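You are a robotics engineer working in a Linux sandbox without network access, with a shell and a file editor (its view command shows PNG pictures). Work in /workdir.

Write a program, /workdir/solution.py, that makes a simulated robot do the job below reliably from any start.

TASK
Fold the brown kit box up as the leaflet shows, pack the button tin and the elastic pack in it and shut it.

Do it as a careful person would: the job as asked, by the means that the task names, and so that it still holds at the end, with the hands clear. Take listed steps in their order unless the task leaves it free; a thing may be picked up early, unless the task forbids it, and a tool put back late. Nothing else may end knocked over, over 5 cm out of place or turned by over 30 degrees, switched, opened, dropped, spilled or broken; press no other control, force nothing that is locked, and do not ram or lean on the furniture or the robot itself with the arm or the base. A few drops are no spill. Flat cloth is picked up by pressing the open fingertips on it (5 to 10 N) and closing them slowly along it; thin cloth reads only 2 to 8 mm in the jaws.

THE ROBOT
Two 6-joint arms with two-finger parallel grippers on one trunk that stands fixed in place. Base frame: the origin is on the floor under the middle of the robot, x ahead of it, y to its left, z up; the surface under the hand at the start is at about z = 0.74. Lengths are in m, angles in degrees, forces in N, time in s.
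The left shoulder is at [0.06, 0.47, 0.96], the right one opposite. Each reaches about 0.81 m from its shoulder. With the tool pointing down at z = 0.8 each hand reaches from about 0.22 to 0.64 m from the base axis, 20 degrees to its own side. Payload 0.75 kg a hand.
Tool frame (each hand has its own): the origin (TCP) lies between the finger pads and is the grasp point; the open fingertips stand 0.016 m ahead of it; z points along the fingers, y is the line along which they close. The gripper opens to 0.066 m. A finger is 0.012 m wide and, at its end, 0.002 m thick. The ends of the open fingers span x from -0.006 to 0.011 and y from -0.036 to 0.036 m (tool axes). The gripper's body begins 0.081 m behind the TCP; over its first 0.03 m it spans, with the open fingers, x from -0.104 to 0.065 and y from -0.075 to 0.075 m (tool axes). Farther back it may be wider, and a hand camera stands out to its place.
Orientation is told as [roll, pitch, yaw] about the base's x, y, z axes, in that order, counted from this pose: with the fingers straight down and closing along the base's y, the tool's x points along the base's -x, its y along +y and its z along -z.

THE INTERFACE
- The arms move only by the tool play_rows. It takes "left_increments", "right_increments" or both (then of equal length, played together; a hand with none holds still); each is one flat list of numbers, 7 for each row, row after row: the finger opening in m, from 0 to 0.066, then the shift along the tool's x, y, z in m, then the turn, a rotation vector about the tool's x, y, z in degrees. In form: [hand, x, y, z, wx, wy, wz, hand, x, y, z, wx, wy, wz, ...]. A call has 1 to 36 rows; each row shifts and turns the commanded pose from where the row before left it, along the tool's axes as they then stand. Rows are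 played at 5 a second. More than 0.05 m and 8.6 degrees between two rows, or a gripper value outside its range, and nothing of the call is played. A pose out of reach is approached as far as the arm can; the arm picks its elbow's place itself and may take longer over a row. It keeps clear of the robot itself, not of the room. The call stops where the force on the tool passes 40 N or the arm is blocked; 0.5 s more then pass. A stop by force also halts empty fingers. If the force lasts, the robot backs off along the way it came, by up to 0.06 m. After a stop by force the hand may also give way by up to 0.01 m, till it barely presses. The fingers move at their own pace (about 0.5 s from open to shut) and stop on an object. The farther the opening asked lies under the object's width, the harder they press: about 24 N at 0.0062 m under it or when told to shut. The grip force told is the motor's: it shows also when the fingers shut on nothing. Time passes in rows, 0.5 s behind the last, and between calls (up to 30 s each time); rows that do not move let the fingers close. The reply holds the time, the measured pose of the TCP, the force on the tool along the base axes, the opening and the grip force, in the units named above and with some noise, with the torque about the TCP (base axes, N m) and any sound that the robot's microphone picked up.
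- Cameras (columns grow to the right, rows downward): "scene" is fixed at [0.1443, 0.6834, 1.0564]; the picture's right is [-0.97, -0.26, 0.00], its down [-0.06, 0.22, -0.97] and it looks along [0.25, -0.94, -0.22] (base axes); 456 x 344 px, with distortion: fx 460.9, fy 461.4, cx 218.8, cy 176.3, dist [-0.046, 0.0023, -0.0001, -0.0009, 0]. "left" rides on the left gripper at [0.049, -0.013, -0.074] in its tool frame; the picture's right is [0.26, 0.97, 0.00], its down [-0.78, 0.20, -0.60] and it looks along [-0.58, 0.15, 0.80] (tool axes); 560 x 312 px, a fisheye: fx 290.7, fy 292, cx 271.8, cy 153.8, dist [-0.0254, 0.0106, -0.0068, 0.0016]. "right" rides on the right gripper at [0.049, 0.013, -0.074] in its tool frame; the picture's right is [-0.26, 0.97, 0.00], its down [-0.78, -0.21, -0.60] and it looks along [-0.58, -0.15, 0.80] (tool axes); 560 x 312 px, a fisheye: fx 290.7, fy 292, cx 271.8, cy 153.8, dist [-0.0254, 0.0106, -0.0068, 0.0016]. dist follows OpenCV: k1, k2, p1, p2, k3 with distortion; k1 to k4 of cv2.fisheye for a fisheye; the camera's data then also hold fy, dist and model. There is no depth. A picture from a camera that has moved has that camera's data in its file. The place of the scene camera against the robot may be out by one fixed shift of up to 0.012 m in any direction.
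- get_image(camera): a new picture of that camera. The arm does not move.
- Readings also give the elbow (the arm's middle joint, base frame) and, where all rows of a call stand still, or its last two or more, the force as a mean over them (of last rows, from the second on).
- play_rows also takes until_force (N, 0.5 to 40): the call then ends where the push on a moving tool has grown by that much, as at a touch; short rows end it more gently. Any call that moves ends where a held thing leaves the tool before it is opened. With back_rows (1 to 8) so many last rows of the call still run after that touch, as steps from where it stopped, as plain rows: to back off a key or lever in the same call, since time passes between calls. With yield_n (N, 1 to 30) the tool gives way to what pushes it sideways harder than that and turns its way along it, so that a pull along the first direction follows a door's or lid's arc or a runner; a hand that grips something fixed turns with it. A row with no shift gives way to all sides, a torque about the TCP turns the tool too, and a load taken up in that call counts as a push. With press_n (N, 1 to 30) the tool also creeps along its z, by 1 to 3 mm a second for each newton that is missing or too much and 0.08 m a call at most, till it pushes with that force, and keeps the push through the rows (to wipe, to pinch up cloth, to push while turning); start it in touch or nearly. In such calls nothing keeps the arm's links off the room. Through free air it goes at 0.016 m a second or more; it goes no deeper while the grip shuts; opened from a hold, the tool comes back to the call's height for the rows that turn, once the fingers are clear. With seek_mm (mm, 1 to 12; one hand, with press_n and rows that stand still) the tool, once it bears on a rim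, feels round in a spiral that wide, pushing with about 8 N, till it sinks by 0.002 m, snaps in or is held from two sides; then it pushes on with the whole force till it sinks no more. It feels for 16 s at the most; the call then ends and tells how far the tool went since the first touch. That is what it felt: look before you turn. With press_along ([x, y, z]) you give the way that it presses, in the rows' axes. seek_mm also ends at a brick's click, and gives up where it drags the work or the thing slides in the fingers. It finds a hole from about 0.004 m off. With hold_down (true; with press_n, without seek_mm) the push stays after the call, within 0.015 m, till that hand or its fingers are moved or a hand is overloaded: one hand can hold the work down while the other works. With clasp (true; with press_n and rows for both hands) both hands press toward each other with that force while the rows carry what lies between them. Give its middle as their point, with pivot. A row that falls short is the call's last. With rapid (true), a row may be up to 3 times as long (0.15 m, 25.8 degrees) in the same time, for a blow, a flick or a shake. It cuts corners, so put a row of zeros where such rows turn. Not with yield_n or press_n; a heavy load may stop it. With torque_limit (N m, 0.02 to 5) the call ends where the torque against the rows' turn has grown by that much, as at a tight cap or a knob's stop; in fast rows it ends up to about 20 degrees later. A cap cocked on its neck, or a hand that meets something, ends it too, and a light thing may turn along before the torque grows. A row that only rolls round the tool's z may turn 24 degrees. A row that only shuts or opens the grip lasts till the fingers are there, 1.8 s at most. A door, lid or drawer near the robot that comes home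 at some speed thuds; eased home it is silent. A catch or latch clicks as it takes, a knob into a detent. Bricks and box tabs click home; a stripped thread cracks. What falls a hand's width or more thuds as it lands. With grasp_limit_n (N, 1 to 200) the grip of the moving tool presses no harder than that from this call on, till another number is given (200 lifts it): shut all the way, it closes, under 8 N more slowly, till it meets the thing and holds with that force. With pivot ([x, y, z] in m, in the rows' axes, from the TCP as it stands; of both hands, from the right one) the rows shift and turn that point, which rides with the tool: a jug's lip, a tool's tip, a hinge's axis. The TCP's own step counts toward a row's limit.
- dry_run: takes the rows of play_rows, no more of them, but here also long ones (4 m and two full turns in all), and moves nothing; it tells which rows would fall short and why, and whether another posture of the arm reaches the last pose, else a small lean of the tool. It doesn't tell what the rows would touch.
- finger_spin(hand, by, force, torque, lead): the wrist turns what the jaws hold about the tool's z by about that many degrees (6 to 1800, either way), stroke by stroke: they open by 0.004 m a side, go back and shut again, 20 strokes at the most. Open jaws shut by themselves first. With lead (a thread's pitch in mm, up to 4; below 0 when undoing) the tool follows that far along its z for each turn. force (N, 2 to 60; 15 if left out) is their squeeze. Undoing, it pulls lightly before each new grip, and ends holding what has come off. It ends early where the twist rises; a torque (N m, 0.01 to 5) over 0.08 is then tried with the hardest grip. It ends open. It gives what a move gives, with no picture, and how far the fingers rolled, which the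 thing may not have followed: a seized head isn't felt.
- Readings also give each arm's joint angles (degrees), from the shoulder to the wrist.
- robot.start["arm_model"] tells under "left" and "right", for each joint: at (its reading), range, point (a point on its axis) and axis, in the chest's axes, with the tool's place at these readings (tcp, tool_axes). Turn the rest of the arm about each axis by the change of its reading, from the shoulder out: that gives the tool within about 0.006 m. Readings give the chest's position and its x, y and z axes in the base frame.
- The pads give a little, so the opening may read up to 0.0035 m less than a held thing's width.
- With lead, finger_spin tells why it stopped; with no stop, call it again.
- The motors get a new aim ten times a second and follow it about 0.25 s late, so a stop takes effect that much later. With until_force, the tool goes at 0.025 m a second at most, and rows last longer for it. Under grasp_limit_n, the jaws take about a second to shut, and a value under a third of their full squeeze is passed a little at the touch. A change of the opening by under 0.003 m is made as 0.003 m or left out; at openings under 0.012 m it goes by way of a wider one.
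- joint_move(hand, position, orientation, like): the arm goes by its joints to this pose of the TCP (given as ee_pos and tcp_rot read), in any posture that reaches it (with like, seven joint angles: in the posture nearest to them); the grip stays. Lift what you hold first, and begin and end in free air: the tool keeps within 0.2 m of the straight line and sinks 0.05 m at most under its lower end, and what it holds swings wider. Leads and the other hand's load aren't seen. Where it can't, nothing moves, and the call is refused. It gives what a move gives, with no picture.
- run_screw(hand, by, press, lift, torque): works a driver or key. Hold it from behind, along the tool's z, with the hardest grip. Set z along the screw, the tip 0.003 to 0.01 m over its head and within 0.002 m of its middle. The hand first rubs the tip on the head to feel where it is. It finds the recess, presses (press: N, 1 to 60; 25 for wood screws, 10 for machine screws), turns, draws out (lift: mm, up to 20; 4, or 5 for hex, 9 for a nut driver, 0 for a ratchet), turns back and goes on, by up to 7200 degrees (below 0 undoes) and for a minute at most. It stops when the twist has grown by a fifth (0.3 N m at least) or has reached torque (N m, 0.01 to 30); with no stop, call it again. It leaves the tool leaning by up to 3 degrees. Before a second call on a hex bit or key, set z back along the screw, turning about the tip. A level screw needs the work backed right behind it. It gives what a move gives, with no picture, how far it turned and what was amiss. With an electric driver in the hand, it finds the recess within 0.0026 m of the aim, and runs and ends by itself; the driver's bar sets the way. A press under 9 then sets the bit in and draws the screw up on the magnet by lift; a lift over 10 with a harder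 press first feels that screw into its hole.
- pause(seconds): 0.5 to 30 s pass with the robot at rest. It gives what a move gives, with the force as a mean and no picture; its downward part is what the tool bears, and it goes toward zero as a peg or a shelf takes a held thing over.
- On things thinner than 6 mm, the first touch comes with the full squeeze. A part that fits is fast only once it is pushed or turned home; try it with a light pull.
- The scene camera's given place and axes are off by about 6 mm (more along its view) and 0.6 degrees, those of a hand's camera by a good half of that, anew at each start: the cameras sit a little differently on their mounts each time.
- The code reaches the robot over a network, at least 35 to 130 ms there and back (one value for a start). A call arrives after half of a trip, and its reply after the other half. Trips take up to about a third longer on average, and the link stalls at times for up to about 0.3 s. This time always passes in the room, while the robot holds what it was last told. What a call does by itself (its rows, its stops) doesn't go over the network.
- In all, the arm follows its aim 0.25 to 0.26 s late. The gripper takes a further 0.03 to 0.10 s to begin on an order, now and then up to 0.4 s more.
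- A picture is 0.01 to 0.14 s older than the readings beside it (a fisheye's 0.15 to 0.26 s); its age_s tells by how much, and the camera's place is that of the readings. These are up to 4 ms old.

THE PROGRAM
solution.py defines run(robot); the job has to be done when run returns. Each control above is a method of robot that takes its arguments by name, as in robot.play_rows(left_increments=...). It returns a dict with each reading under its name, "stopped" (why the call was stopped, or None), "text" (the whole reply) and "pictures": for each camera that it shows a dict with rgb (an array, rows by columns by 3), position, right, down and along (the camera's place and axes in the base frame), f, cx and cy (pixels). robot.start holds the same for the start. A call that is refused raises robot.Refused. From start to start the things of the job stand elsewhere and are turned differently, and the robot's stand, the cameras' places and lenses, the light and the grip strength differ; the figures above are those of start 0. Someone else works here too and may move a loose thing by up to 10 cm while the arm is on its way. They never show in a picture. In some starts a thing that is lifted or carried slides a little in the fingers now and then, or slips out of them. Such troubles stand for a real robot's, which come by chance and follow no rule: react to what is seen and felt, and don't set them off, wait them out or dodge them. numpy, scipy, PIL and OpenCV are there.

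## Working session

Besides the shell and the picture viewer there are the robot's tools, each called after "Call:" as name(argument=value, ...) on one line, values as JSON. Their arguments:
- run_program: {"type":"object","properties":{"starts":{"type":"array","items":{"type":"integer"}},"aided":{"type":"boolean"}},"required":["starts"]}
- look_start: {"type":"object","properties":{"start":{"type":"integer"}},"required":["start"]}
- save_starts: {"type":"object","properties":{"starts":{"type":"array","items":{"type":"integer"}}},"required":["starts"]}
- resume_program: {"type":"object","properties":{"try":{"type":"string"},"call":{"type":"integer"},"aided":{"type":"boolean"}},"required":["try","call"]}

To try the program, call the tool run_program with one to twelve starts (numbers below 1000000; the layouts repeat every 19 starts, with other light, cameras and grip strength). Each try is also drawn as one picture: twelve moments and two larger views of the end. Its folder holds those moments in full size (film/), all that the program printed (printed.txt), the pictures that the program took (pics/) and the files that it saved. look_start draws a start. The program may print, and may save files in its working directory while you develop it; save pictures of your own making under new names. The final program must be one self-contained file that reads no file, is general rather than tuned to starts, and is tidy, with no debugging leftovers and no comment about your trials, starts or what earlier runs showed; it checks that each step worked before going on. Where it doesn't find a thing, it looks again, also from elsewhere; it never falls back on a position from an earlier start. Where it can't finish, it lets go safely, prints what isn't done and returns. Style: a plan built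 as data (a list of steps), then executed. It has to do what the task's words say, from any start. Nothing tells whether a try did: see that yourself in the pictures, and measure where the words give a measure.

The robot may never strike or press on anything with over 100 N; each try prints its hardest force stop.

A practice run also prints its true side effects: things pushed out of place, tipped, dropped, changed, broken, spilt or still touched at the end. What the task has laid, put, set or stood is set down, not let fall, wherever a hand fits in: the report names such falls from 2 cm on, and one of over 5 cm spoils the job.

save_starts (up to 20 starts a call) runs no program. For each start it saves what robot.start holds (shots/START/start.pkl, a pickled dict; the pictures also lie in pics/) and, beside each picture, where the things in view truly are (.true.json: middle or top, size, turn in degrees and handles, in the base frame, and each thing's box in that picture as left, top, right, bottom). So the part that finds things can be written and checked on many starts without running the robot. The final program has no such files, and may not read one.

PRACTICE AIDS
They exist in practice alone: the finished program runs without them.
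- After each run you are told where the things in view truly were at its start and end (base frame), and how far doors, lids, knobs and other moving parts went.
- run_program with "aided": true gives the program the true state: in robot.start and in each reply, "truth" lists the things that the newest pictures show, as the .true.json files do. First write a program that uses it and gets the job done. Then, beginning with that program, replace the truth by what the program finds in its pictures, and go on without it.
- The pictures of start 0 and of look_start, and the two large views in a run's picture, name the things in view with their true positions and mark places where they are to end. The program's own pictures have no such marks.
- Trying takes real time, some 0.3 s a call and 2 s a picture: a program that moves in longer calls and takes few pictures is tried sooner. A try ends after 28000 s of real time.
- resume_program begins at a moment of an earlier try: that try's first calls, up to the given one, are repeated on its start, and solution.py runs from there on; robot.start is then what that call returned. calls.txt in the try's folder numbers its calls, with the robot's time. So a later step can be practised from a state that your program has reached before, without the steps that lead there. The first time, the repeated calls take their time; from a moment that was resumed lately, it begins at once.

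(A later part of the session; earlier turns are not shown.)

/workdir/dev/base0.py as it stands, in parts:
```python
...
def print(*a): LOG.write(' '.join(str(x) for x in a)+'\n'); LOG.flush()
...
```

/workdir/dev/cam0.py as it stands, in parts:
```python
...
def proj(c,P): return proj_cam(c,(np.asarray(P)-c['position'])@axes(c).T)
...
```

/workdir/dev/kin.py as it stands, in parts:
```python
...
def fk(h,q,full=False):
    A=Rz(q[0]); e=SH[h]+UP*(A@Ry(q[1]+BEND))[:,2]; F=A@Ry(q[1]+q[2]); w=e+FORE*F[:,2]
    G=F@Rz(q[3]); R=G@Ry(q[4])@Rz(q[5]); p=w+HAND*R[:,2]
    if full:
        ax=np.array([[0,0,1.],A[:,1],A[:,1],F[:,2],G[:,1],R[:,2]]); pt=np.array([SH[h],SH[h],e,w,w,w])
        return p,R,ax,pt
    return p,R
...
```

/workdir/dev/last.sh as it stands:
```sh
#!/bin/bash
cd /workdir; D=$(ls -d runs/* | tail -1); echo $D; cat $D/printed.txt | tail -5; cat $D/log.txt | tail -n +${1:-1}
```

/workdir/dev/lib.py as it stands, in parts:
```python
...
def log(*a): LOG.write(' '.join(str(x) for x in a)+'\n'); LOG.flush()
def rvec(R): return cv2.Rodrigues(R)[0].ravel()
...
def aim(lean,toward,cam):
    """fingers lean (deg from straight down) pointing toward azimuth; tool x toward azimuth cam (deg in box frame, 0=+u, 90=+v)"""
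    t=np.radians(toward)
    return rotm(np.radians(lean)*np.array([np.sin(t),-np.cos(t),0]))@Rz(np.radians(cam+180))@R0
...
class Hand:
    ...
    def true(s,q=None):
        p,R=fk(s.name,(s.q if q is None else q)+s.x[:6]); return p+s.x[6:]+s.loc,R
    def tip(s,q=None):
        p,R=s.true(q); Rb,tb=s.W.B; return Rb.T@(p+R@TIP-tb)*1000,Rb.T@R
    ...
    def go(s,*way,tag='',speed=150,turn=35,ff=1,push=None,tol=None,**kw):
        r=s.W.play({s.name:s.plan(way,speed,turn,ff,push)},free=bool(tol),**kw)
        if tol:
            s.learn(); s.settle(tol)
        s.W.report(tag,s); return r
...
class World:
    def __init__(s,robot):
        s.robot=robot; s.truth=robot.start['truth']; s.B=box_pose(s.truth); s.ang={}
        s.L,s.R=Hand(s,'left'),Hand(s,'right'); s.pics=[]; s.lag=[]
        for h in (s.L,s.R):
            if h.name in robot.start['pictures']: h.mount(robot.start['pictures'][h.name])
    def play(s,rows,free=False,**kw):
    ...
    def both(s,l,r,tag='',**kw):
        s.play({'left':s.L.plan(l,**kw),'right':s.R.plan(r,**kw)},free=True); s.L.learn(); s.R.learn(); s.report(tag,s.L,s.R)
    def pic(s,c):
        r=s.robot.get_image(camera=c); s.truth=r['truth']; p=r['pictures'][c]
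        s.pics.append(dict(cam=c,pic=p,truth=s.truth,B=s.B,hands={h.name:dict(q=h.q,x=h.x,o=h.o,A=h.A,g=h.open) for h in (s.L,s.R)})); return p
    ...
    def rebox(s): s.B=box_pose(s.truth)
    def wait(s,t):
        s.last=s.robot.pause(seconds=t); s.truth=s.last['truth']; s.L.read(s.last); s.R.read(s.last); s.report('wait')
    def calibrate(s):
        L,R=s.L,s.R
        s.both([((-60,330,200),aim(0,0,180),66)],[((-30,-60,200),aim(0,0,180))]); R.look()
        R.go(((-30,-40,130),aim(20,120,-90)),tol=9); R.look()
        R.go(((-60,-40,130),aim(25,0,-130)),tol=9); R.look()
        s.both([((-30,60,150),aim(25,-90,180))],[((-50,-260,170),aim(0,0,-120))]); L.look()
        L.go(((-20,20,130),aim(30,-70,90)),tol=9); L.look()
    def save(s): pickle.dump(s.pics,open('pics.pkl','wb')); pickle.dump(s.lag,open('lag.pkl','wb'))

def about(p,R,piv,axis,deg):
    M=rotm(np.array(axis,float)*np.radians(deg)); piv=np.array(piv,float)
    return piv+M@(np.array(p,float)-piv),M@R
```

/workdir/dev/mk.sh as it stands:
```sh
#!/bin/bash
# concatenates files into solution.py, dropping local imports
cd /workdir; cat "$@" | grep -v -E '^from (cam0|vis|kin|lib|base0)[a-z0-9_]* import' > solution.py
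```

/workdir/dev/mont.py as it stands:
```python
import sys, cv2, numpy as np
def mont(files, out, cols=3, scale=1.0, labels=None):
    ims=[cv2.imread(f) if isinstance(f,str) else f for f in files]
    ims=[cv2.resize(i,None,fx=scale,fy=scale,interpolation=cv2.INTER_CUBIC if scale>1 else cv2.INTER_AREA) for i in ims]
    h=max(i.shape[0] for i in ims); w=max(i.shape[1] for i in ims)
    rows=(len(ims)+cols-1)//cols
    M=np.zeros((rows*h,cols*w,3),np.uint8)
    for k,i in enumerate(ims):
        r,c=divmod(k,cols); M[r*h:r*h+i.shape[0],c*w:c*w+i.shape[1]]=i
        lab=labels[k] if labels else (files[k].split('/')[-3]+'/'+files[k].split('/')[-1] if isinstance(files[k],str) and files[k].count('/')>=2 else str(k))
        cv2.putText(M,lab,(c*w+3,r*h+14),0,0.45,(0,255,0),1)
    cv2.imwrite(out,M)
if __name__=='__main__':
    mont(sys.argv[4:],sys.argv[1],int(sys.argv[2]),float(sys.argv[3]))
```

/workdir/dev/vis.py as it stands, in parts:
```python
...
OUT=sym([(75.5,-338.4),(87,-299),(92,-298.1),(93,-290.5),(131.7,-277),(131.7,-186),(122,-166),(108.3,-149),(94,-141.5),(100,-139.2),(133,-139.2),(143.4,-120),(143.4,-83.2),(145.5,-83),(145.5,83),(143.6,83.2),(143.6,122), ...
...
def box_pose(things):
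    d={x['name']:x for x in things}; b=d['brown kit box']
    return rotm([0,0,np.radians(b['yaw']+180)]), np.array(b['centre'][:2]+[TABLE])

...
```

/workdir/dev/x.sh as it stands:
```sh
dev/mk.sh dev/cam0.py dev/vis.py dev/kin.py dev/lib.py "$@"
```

```bash
cd /workdir; dev/last.sh 6;  python3 dev/mont.py v/a.png 2 1.2 $(ls $(ls -d runs/* | tail -1)/pics/*.png | tail -n +9 | head -4)
```

```text
runs/014_start3
  settle [-0.3 -1.5  1.5] [ 1.3  1.2 -0.8  1.7  3.  -1.2] [ 1.  1.  1. -1. -1. -1.]
  settle [-0.8 -0.1 -0.3] [ 1.  -0.1  0.4 -4.9 -1.3  3.8] [ 1.  1. -1.  1.  1. -1.]
  settle [ 0.2  0.4 -1.4] [-1.  -1.4 -0.8  5.9  1.5  1.3] [ 1.  1.  1. -1. -1. -1.]
  settle [ 0.4  1.  -1.6] [-0.9 -1.6  0.5 -1.1 -0.8  2. ] [-1. -1. -1.  1.  1. -1.]
  settle [ 0.2  0.7 -1.3] [-1.  -1.4  0.3  1.6 -0.9 -1.2] [-1. -1.  1. -1. -1. -1.]
  settle [ 0.1  1.1 -2.5] [-0.1 -1.2 -2.8  0.1  4.4 -2.9] [-1. -1.  1.  1. -1. -1.]
L      l[-1 70 20] e[-1  0  0] f[-2  1 -5] box 0 0 z0 y0 t0 
touch  l[-1 69  4] e[-1 -1  1] f[-2  2 13] box 0 0 z0 y0 t0 
  settle [-0.2  0.8 -1.1] [-1.  -2.   0.6 -0.   1.5  0.6] [ 1.  1. -1.  1. -1. -1.]
  settle [-0.2  0.3 -1.1] [-0.5 -2.1  0.9 -0.1  0.1  3.3] [-1. -1.  1.  1.  1. -1.]
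  settle [ 0.1 -0.6 -0.4] [ 1.2 -0.2 -0.7 -1.2  0.5  5.6] [-1. -1.  1.  1.  1. -1.]
R      r[-121 -100   40] e[1 0 0] f[-2 -1 -3] box 0 0 z0 y0 t0 
over   r[-122 -100    6] e[0 0 0] f[0 0 3] box 0 0 z0 y0 t0 
down   r[-123 -100   -2] e[-1  0  0] f[-2 -2  5] box 0 0 z0 y0 t0 
pinch  r[-122 -100   -2] e[-1  0  0] f[-1 -2  6] box -1 0 z0 y0 t0 
wait    box -1 0 z0 y0 t0 
open 0.0429 11.6
a5     r[-122 -100    1] e[-1  0 -1] f[-7 -6  1] box -1 0 z1 y0 t0 beR=1 sR=5
open 0.0429
a10    r[-122 -100    3] e[ 0  0 -1] f[-8 -6  3] box -1 0 z1 y0 t0 beR=2 sR=10
open 0.0429
STOP stopped in row 6 (right hand): the held thing left the tool; the commanded pose is now the measured one
a20    r[-120  -99    9] e[0 0 0] f[0 0 0] box -2 0 z0 y-1 t0 beR=1
open 0.0246
a30    r[-119 -101   12] e[ 0 -1 -1] f[-8 -4  3] box -2 0 z0 y-1 t0 beR=1
open 0.0
a45    r[-115 -101   18] e[ 1 -1  0] f[-6 -4  2] box -2 0 z0 y-1 t0 beR=1
open 0.0
rel    r[-117 -101   21] e[-2 -1  2] f[-3 -2  6] box -2 0 z0 y-1 t0 beR=1
away   r[ -95 -101   39] e[ 0 -1 -1] f[-10  -6   3] box -1 0 z0 y-1 t0 beR=1
wait    box -1 0 z0 y-1 t0 beR=1
```

```bash
cd /workdir
cat > dev/e2.py <<'EOF'
def run(robot):
    W=World(robot); L,R=W.L,W.R; W.calibrate()
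    L.go(((0,130,80),aim(35,-100,180),0))
    W.rebox(); A=aim(0,0,-90)
    R.go(((-121.7,-94,40),A,49),tol=2); R.go(((-121.7,-94,6),),speed=40,tag='over',tol=.5)
    R.go(((-121.7,-94,-2),),speed=20,tag='down'); W.pic('left')
    R.go(((-121.7,-94,-2),A,0),tag='pinch'); W.wait(0.5); log('open',R.open,W.last['right_gripper_force']); W.pic('left')
    if R.open>0.03:
      p0=(-121.7,-94,-1)
      for a in (8,16,24,32,40,50):
        r=R.go(about(p0,A,(-96.5,0,1.5),(0,1,0),a),tag='a%d'%a,turn=25); log('open',R.open,r['right_moment'],r['right_gripper_force'])
        if r['stopped']: break
        if a in (16,32): W.pic('left')
      W.pic('right'); W.pic('left')
      p,Rr=about(p0,A,(-96.5,0,1.5),(0,1,0),a)
      R.go((p,Rr,52),tag='rel'); R.go((p-Rr[:,2]*30,),tag='away'); W.wait(3);W.pic('left')
    W.save()
EOF
dev/x.sh dev/e2.py
```

```text
(no output)
```

Call:
run_program(starts=[3], aided=true)

```text
start 3: the program ran to its end; ended at 35 s after 24 calls; force stops 0; side effects: kit box right back ear is still touched; picture: runs/015_start3/film.png
truly, at the start (base frame, m): brown kit box middle [0.449, -0.103, 0.741], turned -180.0 degrees; button tin middle [0.456, 0.234, 0.755], turned 40.0 degrees; brown kit box inside top [0.449, -0.104, 0.743], turned -180.0 degrees; elastic pack middle [0.407, 0.302, 0.755], turned 31.0 degrees; brown kit box right side middle [0.328, -0.103, 0.741], turned to 0.0 degrees (shut 90.0, open 0.0); brown kit box right front ear middle [0.328, 0.01, 0.741], turned to -0.0 degrees (shut 90.0, open 0.0); notions tray middle [0.432, 0.268, 0.746], turned 36.0 degrees; brown kit box inner wall middle [0.449, 0.064, 0.741], turned to -0.0 degrees (shut 90.0, open 0.0); brown kit box wall top middle [0.449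, 0.036, 0.741], turned to -0.0 degrees (shut 90.0, open 0.0); brown kit box right back ear middle [0.328, -0.214, 0.741], turned to 0.0 degrees (shut 90.0, open 0.0); brown kit box front wall middle [0.449, 0.009, 0.741], turned to -0.0 degrees (shut 90.0, open 0.0); brown kit box back wall middle [0.449, -0.214, 0.741], turned to -0.0 degrees (shut 90.0, open 0.0); brown kit box right lid wing middle [0.338, -0.323, 0.741], turned to 0.0 degrees (shut 90.0, open 0.0); brown kit box left front ear middle [0.57, 0.01, 0.741], turned to -0.0 degrees (shut 90.0, open 0.0); brown kit box left side middle [0.57, -0.103, 0.741], turned to 0.0 degrees (shut 90.0, open 0.0)
truly, at the end (base frame, m): brown kit box middle [0.454, -0.102, 0.742], turned 180.0 degrees; button tin middle [0.456, 0.234, 0.755], turned 40.0 degrees; brown kit box inside top [0.454, -0.104, 0.743], turned 180.0 degrees; elastic pack middle [0.407, 0.302, 0.755], turned 31.0 degrees; brown kit box right back ear middle [0.333, -0.212, 0.741], turned to 0.0 degrees (shut 90.0, open 0.0); brown kit box right side middle [0.333, -0.101, 0.741], turned to -0.0 degrees (shut 90.0, open 0.0); brown kit box wall top middle [0.454, 0.037, 0.742], turned to 0.0 degrees (shut 90.0, open 0.0); brown kit box inner wall middle [0.454, 0.065, 0.742], turned to -0.0 degrees (shut 90.0, open 0.0); brown kit box front wall middle [0.454, 0.009, 0.742], turned to -0.0 degrees (shut 90.0, open 0.0); brown kit box back wall middle [0.454, -0.213, 0.741], turned to 0.0 degrees (shut 90.0, open 0.0); brown kit box right lid wing middle [0.342, -0.322, 0.742], turned to 0.1 degrees (shut 90.0, open 0.0); brown kit box right front ear middle [0.333, 0.011, 0.742], turned to -0.0 degrees (shut 90.0, open 0.0); brown kit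 box left front ear middle [0.575, 0.01, 0.742], turned to 0.0 degrees (shut 90.0, open 0.0); brown kit box lid middle [0.453, -0.319, 0.742], turned to -0.0 degrees (shut 90.0, open 0.0); brown kit box left side middle [0.575, -0.102, 0.742], turned to 0.0 degrees (shut 90.0, open 0.0); notions tray middle [0.432, 0.268, 0.746], turned 36.0 degrees
truly, parts that move: brown kit box right side turns from 90 (shut) to 0 (open) degrees: 0 at the start, 0 to 0 on the way, -0 at the end; brown kit box right front ear turns from 90 (shut) to 0 (open) degrees: -0 at the start, -0 to -0 on the way, -0 at the end; brown kit box inner wall turns from 90 (shut) to 0 (open) degrees: -0 at the start, -0 to -0 on the way, -0 at the end; brown kit box wall top turns from 90 (shut) to 0 (open) degrees: -0 at the start, -0 to -0 on the way, 0 at the end; brown kit box right back ear turns from 90 (shut) to 0 (open) degrees: 0 at the start, 0 to 0 on the way, 0 at the end; brown kit box front wall turns from 90 (shut) to 0 (open) degrees: -0 at the start, -0 to -0 on the way, -0 at the end; brown kit box back wall turns from 90 (shut) to 0 (open) degrees: -0 at the start, -0 to -0 on the way, 0 at the end; brown kit box right lid wing turns from 90 (shut) to 0 (open) degrees: 0 at the start, 0 to 0.1 on the way, 0.1 at the end
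```

```bash
cd /workdir; dev/last.sh 6;  python3 dev/mont.py v/a.png 2 1.2 $(ls $(ls -d runs/* | tail -1)/pics/*.png | tail -n +10 | head -4)
```

```text
runs/015_start3
  settle [-0.6  0.7  0.2] [-1.7  0.4 -0.4  0.7  0.6  4.6] [ 1.  1.  1.  1. -1. -1.]
  settle [ 0.4 -0.8 -1.3] [ 1.5 -3.5  3.2 -0.6 -4.   4.9] [-1.  1. -1.  1.  1. -1.]
  settle [ 0.8 -0.2 -1.3] [ 0.8 -2.9  1.8  0.7  0.3  4.1] [ 1. -1.  1. -1. -1. -1.]
  settle [-0.2  0.9  0.3] [-1.   0.4 -0.1 -0.4  1.1  5.2] [ 1. -1.  1.  1. -1. -1.]
  settle [-1.3 -0.8 -0.7] [-0.1  1.  -4.3 -1.3  4.   4.7] [-1.  1.  1.  1.  1. -1.]
  settle [ 1.  -0.3  1.4] [ 1.6  1.5  1.2 -0.6 -2.7  5.1] [-1.  1. -1. -1.  1. -1.]
over   r[-121  -92    7] e[1 2 1] f[2 1 3] box 0 0 z0 y0 t0 
down   r[-122  -93    1] e[0 1 3] f[-2 -4  9] box 0 0 z0 y0 t0 
pinch  r[-123  -91    1] e[-1  3  3] f[-4 -3 11] box 5 1 z1 y0 t0 
wait    box 5 1 z1 y0 t0 
open 0.0 22.8
```

```bash
cd /workdir; cat > dev/e3.py <<'EOF'
def run(robot):
    W=World(robot); L,R=W.L,W.R
    W.both([((-60,330,100),aim(0,0,180),66)],[((-121,-94,40),aim(0,0,-90))])
    np.set_printoptions(precision=2, suppress=True, linewidth=200)
    q0={h.name:h.q.copy() for h in (L,R)}; c0={h.name:h.qc.copy() for h in (L,R)}
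    log(L.dir,R.dir)
    seq=list(range(1,11))+list(range(9,-11,-1))+[0,0,0,8,-8,8,-8,4,-4]
    for k in seq:
        rows={}
        for h in (L,R):
            d=np.radians(.12*k)*(np.array([1,1,-1,1,1,1]) if h is R else np.array([0,0,0,0,1,0]))
            p,Rr=fk(h.name,c0[h.name]+d); rows[h.name]=[[.066,*(h.R.T@(p-h.p)),*np.degrees(rvec(h.R.T@Rr))]]; h.p,h.R=p,Rr
        W.play(rows)
        log('%5.2f'%(.12*k),np.degrees(R.q-q0['right']),np.degrees(L.q-q0['left']))
EOF
dev/x.sh dev/e3.py
```

```text
(no output)
```

Call:
run_program(starts=[3], aided=true)

```text
start 3: the program ran to its end; ended at 36 s after 40 calls; force stops 0; side effects: none; picture: runs/016_start3/film.png
truly, at the start (base frame, m): brown kit box middle [0.449, -0.103, 0.741], turned -180.0 degrees; button tin middle [0.456, 0.234, 0.755], turned 40.0 degrees; brown kit box inside top [0.449, -0.104, 0.743], turned -180.0 degrees; elastic pack middle [0.407, 0.302, 0.755], turned 31.0 degrees; brown kit box right side middle [0.328, -0.103, 0.741], turned to 0.0 degrees (shut 90.0, open 0.0); brown kit box right front ear middle [0.328, 0.01, 0.741], turned to -0.0 degrees (shut 90.0, open 0.0); notions tray middle [0.432, 0.268, 0.746], turned 36.0 degrees; brown kit box inner wall middle [0.449, 0.064, 0.741], turned to -0.0 degrees (shut 90.0, open 0.0); brown kit box wall top middle [0.449, 0.036, 0.741], turned to -0.0 degrees (shut 90.0, open 0.0); brown kit box right back ear middle [0.328, -0.214, 0.741], turned to 0.0 degrees (shut 90.0, open 0.0); brown kit box front wall middle [0.449, 0.009, 0.741], turned to -0.0 degrees (shut 90.0, open 0.0); brown kit box back wall middle [0.449, -0.214, 0.741], turned to -0.0 degrees (shut 90.0, open 0.0); brown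 kit box right lid wing middle [0.338, -0.323, 0.741], turned to 0.0 degrees (shut 90.0, open 0.0); brown kit box left front ear middle [0.57, 0.01, 0.741], turned to -0.0 degrees (shut 90.0, open 0.0); brown kit box left side middle [0.57, -0.103, 0.741], turned to 0.0 degrees (shut 90.0, open 0.0)
truly, at the end (base frame, m): brown kit box middle [0.449, -0.103, 0.741], turned -180.0 degrees; button tin middle [0.456, 0.234, 0.755], turned 40.0 degrees; brown kit box inside top [0.449, -0.104, 0.743], turned -180.0 degrees; elastic pack middle [0.407, 0.302, 0.755], turned 31.0 degrees; brown kit box right back ear middle [0.328, -0.214, 0.741], turned to 0.0 degrees (shut 90.0, open 0.0); brown kit box right side middle [0.328, -0.103, 0.741], turned to 0.0 degrees (shut 90.0, open 0.0); notions tray middle [0.432, 0.268, 0.746], turned 36.0 degrees; brown kit box back wall middle [0.449, -0.214, 0.741], turned to -0.0 degrees (shut 90.0, open 0.0); brown kit box right lid wing middle [0.338, -0.323, 0.741], turned to 0.0 degrees (shut 90.0, open 0.0); brown kit box lid middle [0.449, -0.32, 0.741], turned to 0.0 degrees (shut 90.0, open 0.0); brown kit box inner wall middle [0.449, 0.064, 0.741], turned to -0.0 degrees (shut 90.0, open 0.0); brown kit box right front ear middle [0.328, 0.01, 0.741], turned to -0.0 degrees (shut 90.0, open 0.0); brown kit box wall top middle [0.449, 0.036, 0.741], turned to -0.0 degrees (shut 90.0, open 0.0); brown kit box left back ear middle [0.57, -0.213, 0.741], turned to 0.0 degrees (shut 90.0, open 0.0); brown kit box front wall middle [0.449, 0.009, 0.741], turned to -0.0 degrees (shut 90.0, open 0.0); brown kit box lid flap middle [0.449, -0.422, 0.741], turned to 0.0 degrees (shut 90.0, open 0.0)
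truly, parts that move: brown kit box right side turns from 90 (shut) to 0 (open) degrees: 0 at the start, 0 to 0 on the way, 0 at the end; brown kit box right front ear turns from 90 (shut) to 0 (open) degrees: -0 at the start, -0 to -0 on the way, -0 at the end; brown kit box inner wall turns from 90 (shut) to 0 (open) degrees: -0 at the start, -0 to -0 on the way, -0 at the end; brown kit box wall top turns from 90 (shut) to 0 (open) degrees: -0 at the start, -0 to -0 on the way, -0 at the end; brown kit box right back ear turns from 90 (shut) to 0 (open) degrees: 0 at the start, 0 to 0 on the way, 0 at the end; brown kit box front wall turns from 90 (shut) to 0 (open) degrees: -0 at the start, -0 to -0 on the way, -0 at the end; brown kit box back wall turns from 90 (shut) to 0 (open) degrees: -0 at the start, -0 to -0 on the way, -0 at the end; brown kit box right lid wing turns from 90 (shut) to 0 (open) degrees: 0 at the start, 0 to 0 on the way, 0 at the end
```

```bash
cd /workdir; dev/last.sh 1
```

```text
runs/016_start3
[ 1.    1.    1.   -0.94 -1.    1.  ] [-1.  1.  1.  1. -1. -1.]
 0.12 [-0.01  0.04  0.06  0.   -0.1  -0.01] [ 0.   -0.01  0.04 -0.   -0.03  0.  ]
 0.24 [ 0.02  0.26  0.15  0.   -0.41  0.02] [ 0.05  0.01  0.07 -0.07 -0.    0.09]
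 0.36 [0.03 0.62 0.15 0.01 0.08 0.52] [ 0.04  0.07  0.28 -0.04 -0.13  0.06]
 0.48 [0.01 0.63 0.14 0.22 0.08 0.45] [ 0.04  0.05  0.32 -0.04 -0.16  0.07]
 0.60 [0.15 0.68 0.18 0.22 0.13 0.59] [0.02 0.02 0.39 0.4  0.33 0.  ]
 0.72 [0.28 0.8  0.11 0.33 0.3  0.45] [0.02 0.03 0.4  0.4  0.31 0.  ]
 0.84 [0.62 0.98 0.09 0.24 0.33 0.85] [0.04 0.04 0.42 0.15 0.73 0.06]
 0.96 [0.71 1.13 0.01 0.56 0.33 1.01] [ 0.04  0.05  0.43  0.14  0.72 -0.03]
 1.08 [ 0.84  1.23 -0.15  0.78  0.52  1.19] [ 0.05  0.08  0.41  0.14  0.71 -0.03]
 1.20 [ 0.99  1.35 -0.28  0.89  0.6   1.26] [ 0.05  0.09  0.42  0.14  0.69 -0.03]
 1.08 [ 0.99  1.35 -0.28  0.89  0.6   1.26] [ 0.05  0.07  0.46  0.14  0.66 -0.02]
 0.96 [ 1.02  1.34 -0.29  0.79  0.7   1.36] [ 0.05  0.09  0.47  0.14  0.65 -0.02]
 0.84 [ 0.99  1.33 -0.31  0.78  0.72  1.24] [0.08 0.11 0.43 0.08 0.74 0.05]
 0.72 [ 0.96  1.34 -0.32  0.78  0.73  1.21] [0.08 0.09 0.47 0.08 0.73 0.05]
 0.60 [ 0.89  1.27 -0.23  0.45  0.36  0.87] [ 0.04  0.08  0.47  0.17  0.78 -0.05]
 0.48 [ 0.76  1.29 -0.23  0.44  0.35  0.75] [0.06 0.12 0.46 0.29 0.46 0.01]
 0.36 [ 0.69  1.26 -0.22  0.13  0.15  0.7 ] [0.08 0.11 0.47 0.26 0.32 0.04]
 0.24 [ 0.52  1.3  -0.21  0.13  0.1   0.73] [0.09 0.12 0.41 0.16 0.31 0.  ]
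 0.12 [ 0.44  1.27 -0.15  0.13  0.08  0.65] [0.09 0.13 0.41 0.16 0.3  0.  ]
 0.00 [ 0.21  1.26 -0.15 -0.08 -0.04  0.58] [ 0.11  0.18  0.48  0.19 -0.54  0.01]
-0.12 [ 0.06  1.19  0.18 -0.3  -0.3   0.28] [ 0.12  0.14  0.57  0.17 -0.74  0.03]
-0.24 [-0.17  1.11  0.34 -0.21 -0.61 -0.23] [ 0.15  0.17  0.54  0.1  -0.66  0.1 ]
-0.36 [-0.31  1.02  0.35 -0.21 -0.52 -0.36] [ 0.11  0.2   0.49  0.19 -0.58  0.01]
-0.48 [-0.31  0.97  0.37 -0.42 -0.48 -0.31] [ 0.12  0.19  0.51  0.19 -0.58  0.02]
-0.60 [-0.35  0.95  0.4  -0.42 -0.5  -0.35] [ 0.11  0.2   0.49  0.19 -0.58  0.01]
-0.72 [-0.6   0.66  0.68 -0.62 -0.92 -0.74] [ 0.08  0.1   0.63  0.38 -1.   -0.03]
-0.84 [-0.71  0.54  0.68 -0.62 -0.8  -0.86] [ 0.1   0.12  0.61  0.21 -0.97 -0.01]
-0.96 [-0.69  0.49  0.81 -0.83 -0.88 -0.89] [ 0.1   0.12  0.61  0.21 -0.97 -0.01]
-1.08 [-0.94  0.36  0.86 -0.83 -0.94 -1.03] [ 0.11  0.19  0.61  0.24 -1.77 -0.02]
-1.20 [-0.99 -0.06  1.47 -1.34 -1.5  -1.11] [ 0.11  0.17  0.65  0.24 -1.78 -0.02]
 0.00 [-0.34 -0.04  1.3  -0.21 -0.69 -0.39] [ 0.08  0.2   0.66  0.26 -0.82 -0.07]
 0.00 [-0.32 -0.01  1.23 -0.2  -0.66 -0.27] [ 0.08  0.19  0.7   0.26 -0.85 -0.06]
 0.00 [-0.31  0.02  1.18 -0.2  -0.64 -0.26] [ 0.09  0.17  0.74  0.26 -0.87 -0.06]
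 0.96 [0.8  0.94 0.13 0.35 0.55 0.96] [0.16 0.19 0.74 0.22 0.19 0.05]
-0.96 [-0.79  0.38  1.02 -0.93 -1.05 -0.42] [ 0.13  0.16  0.72  0.26 -0.85 -0.02]
 0.96 [0.66 0.68 0.54 0.55 0.25 0.67] [ 0.13  0.15  0.75  0.27  0.49 -0.01]
-0.96 [-1.02  0.39  0.85 -0.72 -1.04 -0.99] [ 0.13  0.17  0.72  0.07 -0.98  0.09]
 0.48 [0.24 0.52 0.49 0.22 0.12 0.48] [ 0.11  0.2   0.66  0.16 -0.03  0.03]
-0.48 [-0.4   0.55  0.51 -0.31 -0.56 -0.38] [ 0.09  0.2   0.66  0.15 -0.52  0.01]
```

```bash
cd /workdir
cat > dev/e2.py <<'EOF'
def run(robot):
    W=World(robot); L,R=W.L,W.R; W.calibrate()
    L.go(((0,130,80),aim(35,-100,180),0))
    W.rebox(); A=aim(0,0,-90)
    R.go(((-121.7,-100,40),A,49),tol=2)
    for i in range(4):
        R.go(((-121.7,-100,6),),speed=40,tag='over',tol=1.2)
        R.go(((-121.7,-100,-2),),speed=20,tag='down')
        if R.tip()[0][2]<-0.7: break
    W.pic('left')
    R.go(((-121.7,-100,-2),A,0),tag='pinch'); W.wait(0.5); log('open',R.open,W.last['right_gripper_force']); W.pic('left')
    if R.open>0.03:
      p0=(-121.7,-100,-1)
      for a in (8,16,24,32,40,50):
        r=R.go(about(p0,A,(-96.5,0,1.5),(0,1,0),a),tag='a%d'%a,turn=25); log('open',R.open,r['right_moment'],r['right_gripper_force'])
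        if r['stopped']: break
        if a in (16,32): W.pic('left')
      W.pic('right'); W.pic('left')
      p,Rr=about(p0,A,(-96.5,0,1.5),(0,1,0),a)
      R.go((p,Rr,52),tag='rel'); R.go((p-Rr[:,2]*30,),tag='away'); W.wait(3);W.pic('left')
    W.save()
EOF
dev/x.sh dev/e2.py
```

```text
(no output)
```

Call:
run_program(starts=[3], aided=true)

```text
start 3: the program ran to its end; ended at 47 s after 32 calls; force stops 0; side effects: none; picture: runs/017_start3/film.png
truly, at the start (base frame, m): brown kit box middle [0.449, -0.103, 0.741], turned -180.0 degrees; button tin middle [0.456, 0.234, 0.755], turned 40.0 degrees; brown kit box inside top [0.449, -0.104, 0.743], turned -180.0 degrees; elastic pack middle [0.407, 0.302, 0.755], turned 31.0 degrees; brown kit box right side middle [0.328, -0.103, 0.741], turned to 0.0 degrees (shut 90.0, open 0.0); brown kit box right front ear middle [0.328, 0.01, 0.741], turned to -0.0 degrees (shut 90.0, open 0.0); notions tray middle [0.432, 0.268, 0.746], turned 36.0 degrees; brown kit box inner wall middle [0.449, 0.064, 0.741], turned to -0.0 degrees (shut 90.0, open 0.0); brown kit box wall top middle [0.449, 0.036, 0.741], turned to -0.0 degrees (shut 90.0, open 0.0); brown kit box right back ear middle [0.328, -0.214, 0.741], turned to 0.0 degrees (shut 90.0, open 0.0); brown kit box front wall middle [0.449, 0.009, 0.741], turned to -0.0 degrees (shut 90.0, open 0.0); brown kit box back wall middle [0.449, -0.214, 0.741], turned to -0.0 degrees (shut 90.0, open 0.0); brown kit box right lid wing middle [0.338, -0.323, 0.741], turned to 0.0 degrees (shut 90.0, open 0.0); brown kit box left front ear middle [0.57, 0.01, 0.741], turned to -0.0 degrees (shut 90.0, open 0.0); brown kit box left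 side middle [0.57, -0.103, 0.741], turned to 0.0 degrees (shut 90.0, open 0.0)
truly, at the end (base frame, m): brown kit box middle [0.453, -0.102, 0.742], turned 180.0 degrees; button tin middle [0.456, 0.234, 0.755], turned 40.0 degrees; brown kit box inside top [0.453, -0.104, 0.743], turned 180.0 degrees; elastic pack middle [0.407, 0.302, 0.755], turned 31.0 degrees; brown kit box right back ear middle [0.333, -0.212, 0.751], turned to 0.8 degrees (shut 90.0, open 0.0); brown kit box wall top middle [0.454, 0.037, 0.741], turned to 0.0 degrees (shut 90.0, open 0.0); brown kit box inner wall middle [0.455, 0.064, 0.742], turned to 0.0 degrees (shut 90.0, open 0.0); brown kit box front wall middle [0.454, 0.009, 0.741], turned to 0.1 degrees (shut 90.0, open 0.0); brown kit box back wall middle [0.453, -0.213, 0.742], turned to -0.5 degrees (shut 90.0, open 0.0); brown kit box right side middle [0.334, -0.101, 0.75], turned to 20.4 degrees (shut 90.0, open 0.0); brown kit box right lid wing middle [0.341, -0.322, 0.741], turned to 0.0 degrees (shut 90.0, open 0.0); brown kit box right front ear middle [0.335, 0.011, 0.75], turned to -0.0 degrees (shut 90.0, open 0.0); brown kit box left front ear middle [0.575, 0.009, 0.742], turned to 0.0 degrees (shut 90.0, open 0.0); brown kit box lid middle [0.452, -0.319, 0.741], turned to 0.4 degrees (shut 90.0, open 0.0); brown kit box left side middle [0.574, -0.103, 0.742], turned to 0.9 degrees (shut 90.0, open 0.0); brown kit box left back ear middle [0.573, -0.214, 0.742], turned to 0.0 degrees (shut 90.0, open 0.0)
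truly, parts that move: brown kit box right side turns from 90 (shut) to 0 (open) degrees: 0 at the start, 0 to 48.6 on the way, 20.4 at the end; brown kit box right front ear turns from 90 (shut) to 0 (open) degrees: -0 at the start, -0 to -0 on the way, -0 at the end; brown kit box inner wall turns from 90 (shut) to 0 (open) degrees: -0 at the start, -0 to -0 on the way, 0 at the end; brown kit box wall top turns from 90 (shut) to 0 (open) degrees: -0 at the start, -0 to -0 on the way, 0 at the end; brown kit box right back ear turns from 90 (shut) to 0 (open) degrees: 0 at the start, 0 to 1.3 on the way, 0.8 at the end; brown kit box front wall turns from 90 (shut) to 0 (open) degrees: -0 at the start, -0 to 0.1 on the way, 0.1 at the end; brown kit box back wall turns from 90 (shut) to 0 (open) degrees: -0 at the start, -0.5 to 0.2 on the way, -0.5 at the end; brown kit box right lid wing turns from 90 (shut) to 0 (open) degrees: 0 at the start, 0 to 0 on the way, 0 at the end
```

```bash
cd /workdir; dev/last.sh 6;  python3 dev/mont.py v/a.png 2 1.2 $(ls $(ls -d runs/* | tail -1)/pics/*.png | tail -n +10 | head -4)
```

```text
runs/017_start3
over   r[-122  -99    6] e[0 1 0] f[0 0 3] box 0 0 z0 y0 t0 
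down   r[-122 -100   -1] e[-1  0  1] f[-2 -3  8] box 0 0 z0 y0 t0 
pinch  r[-122 -100   -1] e[0 0 1] f[-2 -3  8] box -2 0 z1 y0 t0 
wait    box -2 0 z1 y0 t0 
open 0.0422 31.1
a8     r[-120  -99    3] e[2 1 1] f[-8 -4  3] box 1 0 z1 y0 t0 sR=8
open 0.0422 [0.04, -0.27, 0.06] 30.9
a16    r[-119  -98    7] e[2 2 1] f[-6 -4  2] box 1 0 z1 y0 t0 sR=15
open 0.0422 [0.1, -0.39, 0.05] 30.7
a24    r[-118  -98   11] e[3 2 2] f[-8 -5  4] box 2 0 z2 y0 t1 sL=1 sR=23
open 0.0422 [0.03, -0.42, 0.0] 30.9
a32    r[-116  -98   15] e[3 2 2] f[-8 -5  4] box 2 0 z2 y0 t1 beR=1 sL=1 sR=31
open 0.0422 [0.06, -0.39, 0.04] 31.2
a40    r[-115  -98   18] e[3 2 2] f[-9 -5  5] box 2 0 z2 y-1 t1 beR=1 sL=1 sR=38
open 0.0422 [0.0, -0.43, 0.02] 31.2
a50    r[-112  -98   22] e[3 2 3] f[-10  -7   5] box 2 0 z2 y-1 t1 beR=1 sL=1 sR=49
open 0.0422 [0.07, -0.41, 0.11] 31.0
rel    r[-112  -98   22] e[3 2 3] f[-6 -4  3] box 4 1 z1 y0 t0 beR=1 sL=1 sR=20
away   r[-90 -99  41] e[1 1 3] f[-11  -6   3] box 4 1 z1 y0 t0 beR=1 sL=1 sR=20
wait    box 4 1 z1 y0 t0 beR=1 sL=1 sR=20
```

```bash
cd /workdir
cat > dev/t_lay.py <<'EOF'
import sys,pickle,json,glob,numpy as np,cv2
sys.path.insert(0,'dev')
from vis import *
ims=[]
for i in range(19):
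    s=pickle.load(open(f'shots/{i}/start.pkl','rb')); T={}
    for f in glob.glob(f'shots/{i}/pics/*.true.json'):
        d=json.load(open(f))
        for t in (d if isinstance(d,list) else d['things']): T[t['name']]=t
    c=s['pictures']['scene']; res=0.003
    xs=np.arange(0.80,0.05,-res); ys=np.arange(0.55,-0.65,-res); Y,X=np.meshgrid(ys,xs); P=np.stack([X,Y,np.full_like(X,.742)],-1)
    uv=proj(c,P).astype(np.float32); im=cv2.remap(c['rgb'],uv[...,0],uv[...,1],cv2.INTER_LINEAR)[...,::-1].copy()
    px=lambda p:np.int32(np.c_[(0.55-p[:,1])/res,(0.8-p[:,0])/res])
    b=T['brown kit box']; Rb,tb=box_pose([b]); cv2.polylines(im,[px((np.array(OUT)/1000)@Rb[:2,:2].T+tb[:2])],1,(0,255,0),1)
    t=T.get('notions tray'); 
    if t:
        a=np.radians(t['yaw']); M=np.array([[np.cos(a),-np.sin(a)],[np.sin(a),np.cos(a)]]); q=np.array([[1,1],[1,-1],[-1,-1],[-1,1]])*[.065,.1]@M.T+t['centre'][:2]; cv2.polylines(im,[px(q)],1,(0,255,255),1)
    for x in (.17,.54): cv2.line(im,(0,int((.8-x)/res)),(400,int((.8-x)/res)),(0,0,255),1)
    cv2.putText(im,str(i),(5,20),0,.7,(255,255,255),2); ims.append(im)
    print(i,b['centre'][:2],(b['yaw']+360)%360-180,t and (t['centre'][:2],t['yaw'],round(q[:,1].min(),3)),[k for k in T if 'brown' not in k and k not in('button tin','elastic pack','notions tray')])
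ims.append(ims[0]*0)
cv2.imwrite('v/a.png',np.vstack([np.hstack(ims[i:i+4]) for i in range(0,20,4)]))
EOF
python3 dev/t_lay.py
```

```text
0 [0.327, -0.231] -2.0 ([0.349, 0.115], -102.0, np.float64(0.031)) []
1 [0.375, -0.101] -6.0 ([0.344, 0.276], -26.0, np.float64(0.158)) []
2 [0.324, -0.17] -28.0 ([0.354, 0.159], 96.0, np.float64(0.084)) []
3 [0.449, -0.103] 0.0 ([0.432, 0.268], 36.0, np.float64(0.149)) []
4 [0.335, -0.146] -28.0 ([0.437, 0.186], -168.0, np.float64(0.075)) []
5 [0.326, -0.056] -8.0 ([0.44, 0.263], 7.0, np.float64(0.156)) []
6 [0.377, -0.12] -19.0 ([0.411, 0.256], 25.0, np.float64(0.138)) []
7 [0.387, -0.194] 26.0 ([0.421, 0.178], 169.0, np.float64(0.067)) []
8 [0.327, -0.126] 8.0 ([0.374, 0.22], 172.0, np.float64(0.112)) []
9 [0.407, -0.173] -1.0 ([0.453, 0.206], 101.0, np.float64(0.123)) []
10 [0.407, -0.047] -27.0 ([0.377, 0.345], 67.0, np.float64(0.246)) []
11 [0.453, -0.21] 3.0 ([0.392, 0.129], -25.0, np.float64(0.011)) []
12 [0.412, -0.047] -16.0 ([0.398, 0.299], 92.0, np.float64(0.231)) []
13 [0.343, -0.135] -4.0 ([0.359, 0.267], 94.0, np.float64(0.195)) ['kit box leaflet']
14 [0.346, -0.139] 1.0 ([0.346, 0.217], 167.0, np.float64(0.105)) []
15 [0.329, -0.136] -21.0 None ['kit box leaflet']
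16 [0.384, -0.229] 0.0 ([0.448, 0.132], 173.0, np.float64(0.025)) []
17 [0.358, -0.217] 9.0 ([0.39, 0.172], 44.0, np.float64(0.055)) []
18 [0.258, -0.14] 2.0 ([0.338, 0.244], 162.0, np.float64(0.129)) ['kit box leaflet', 'yellow t-shirt']
```

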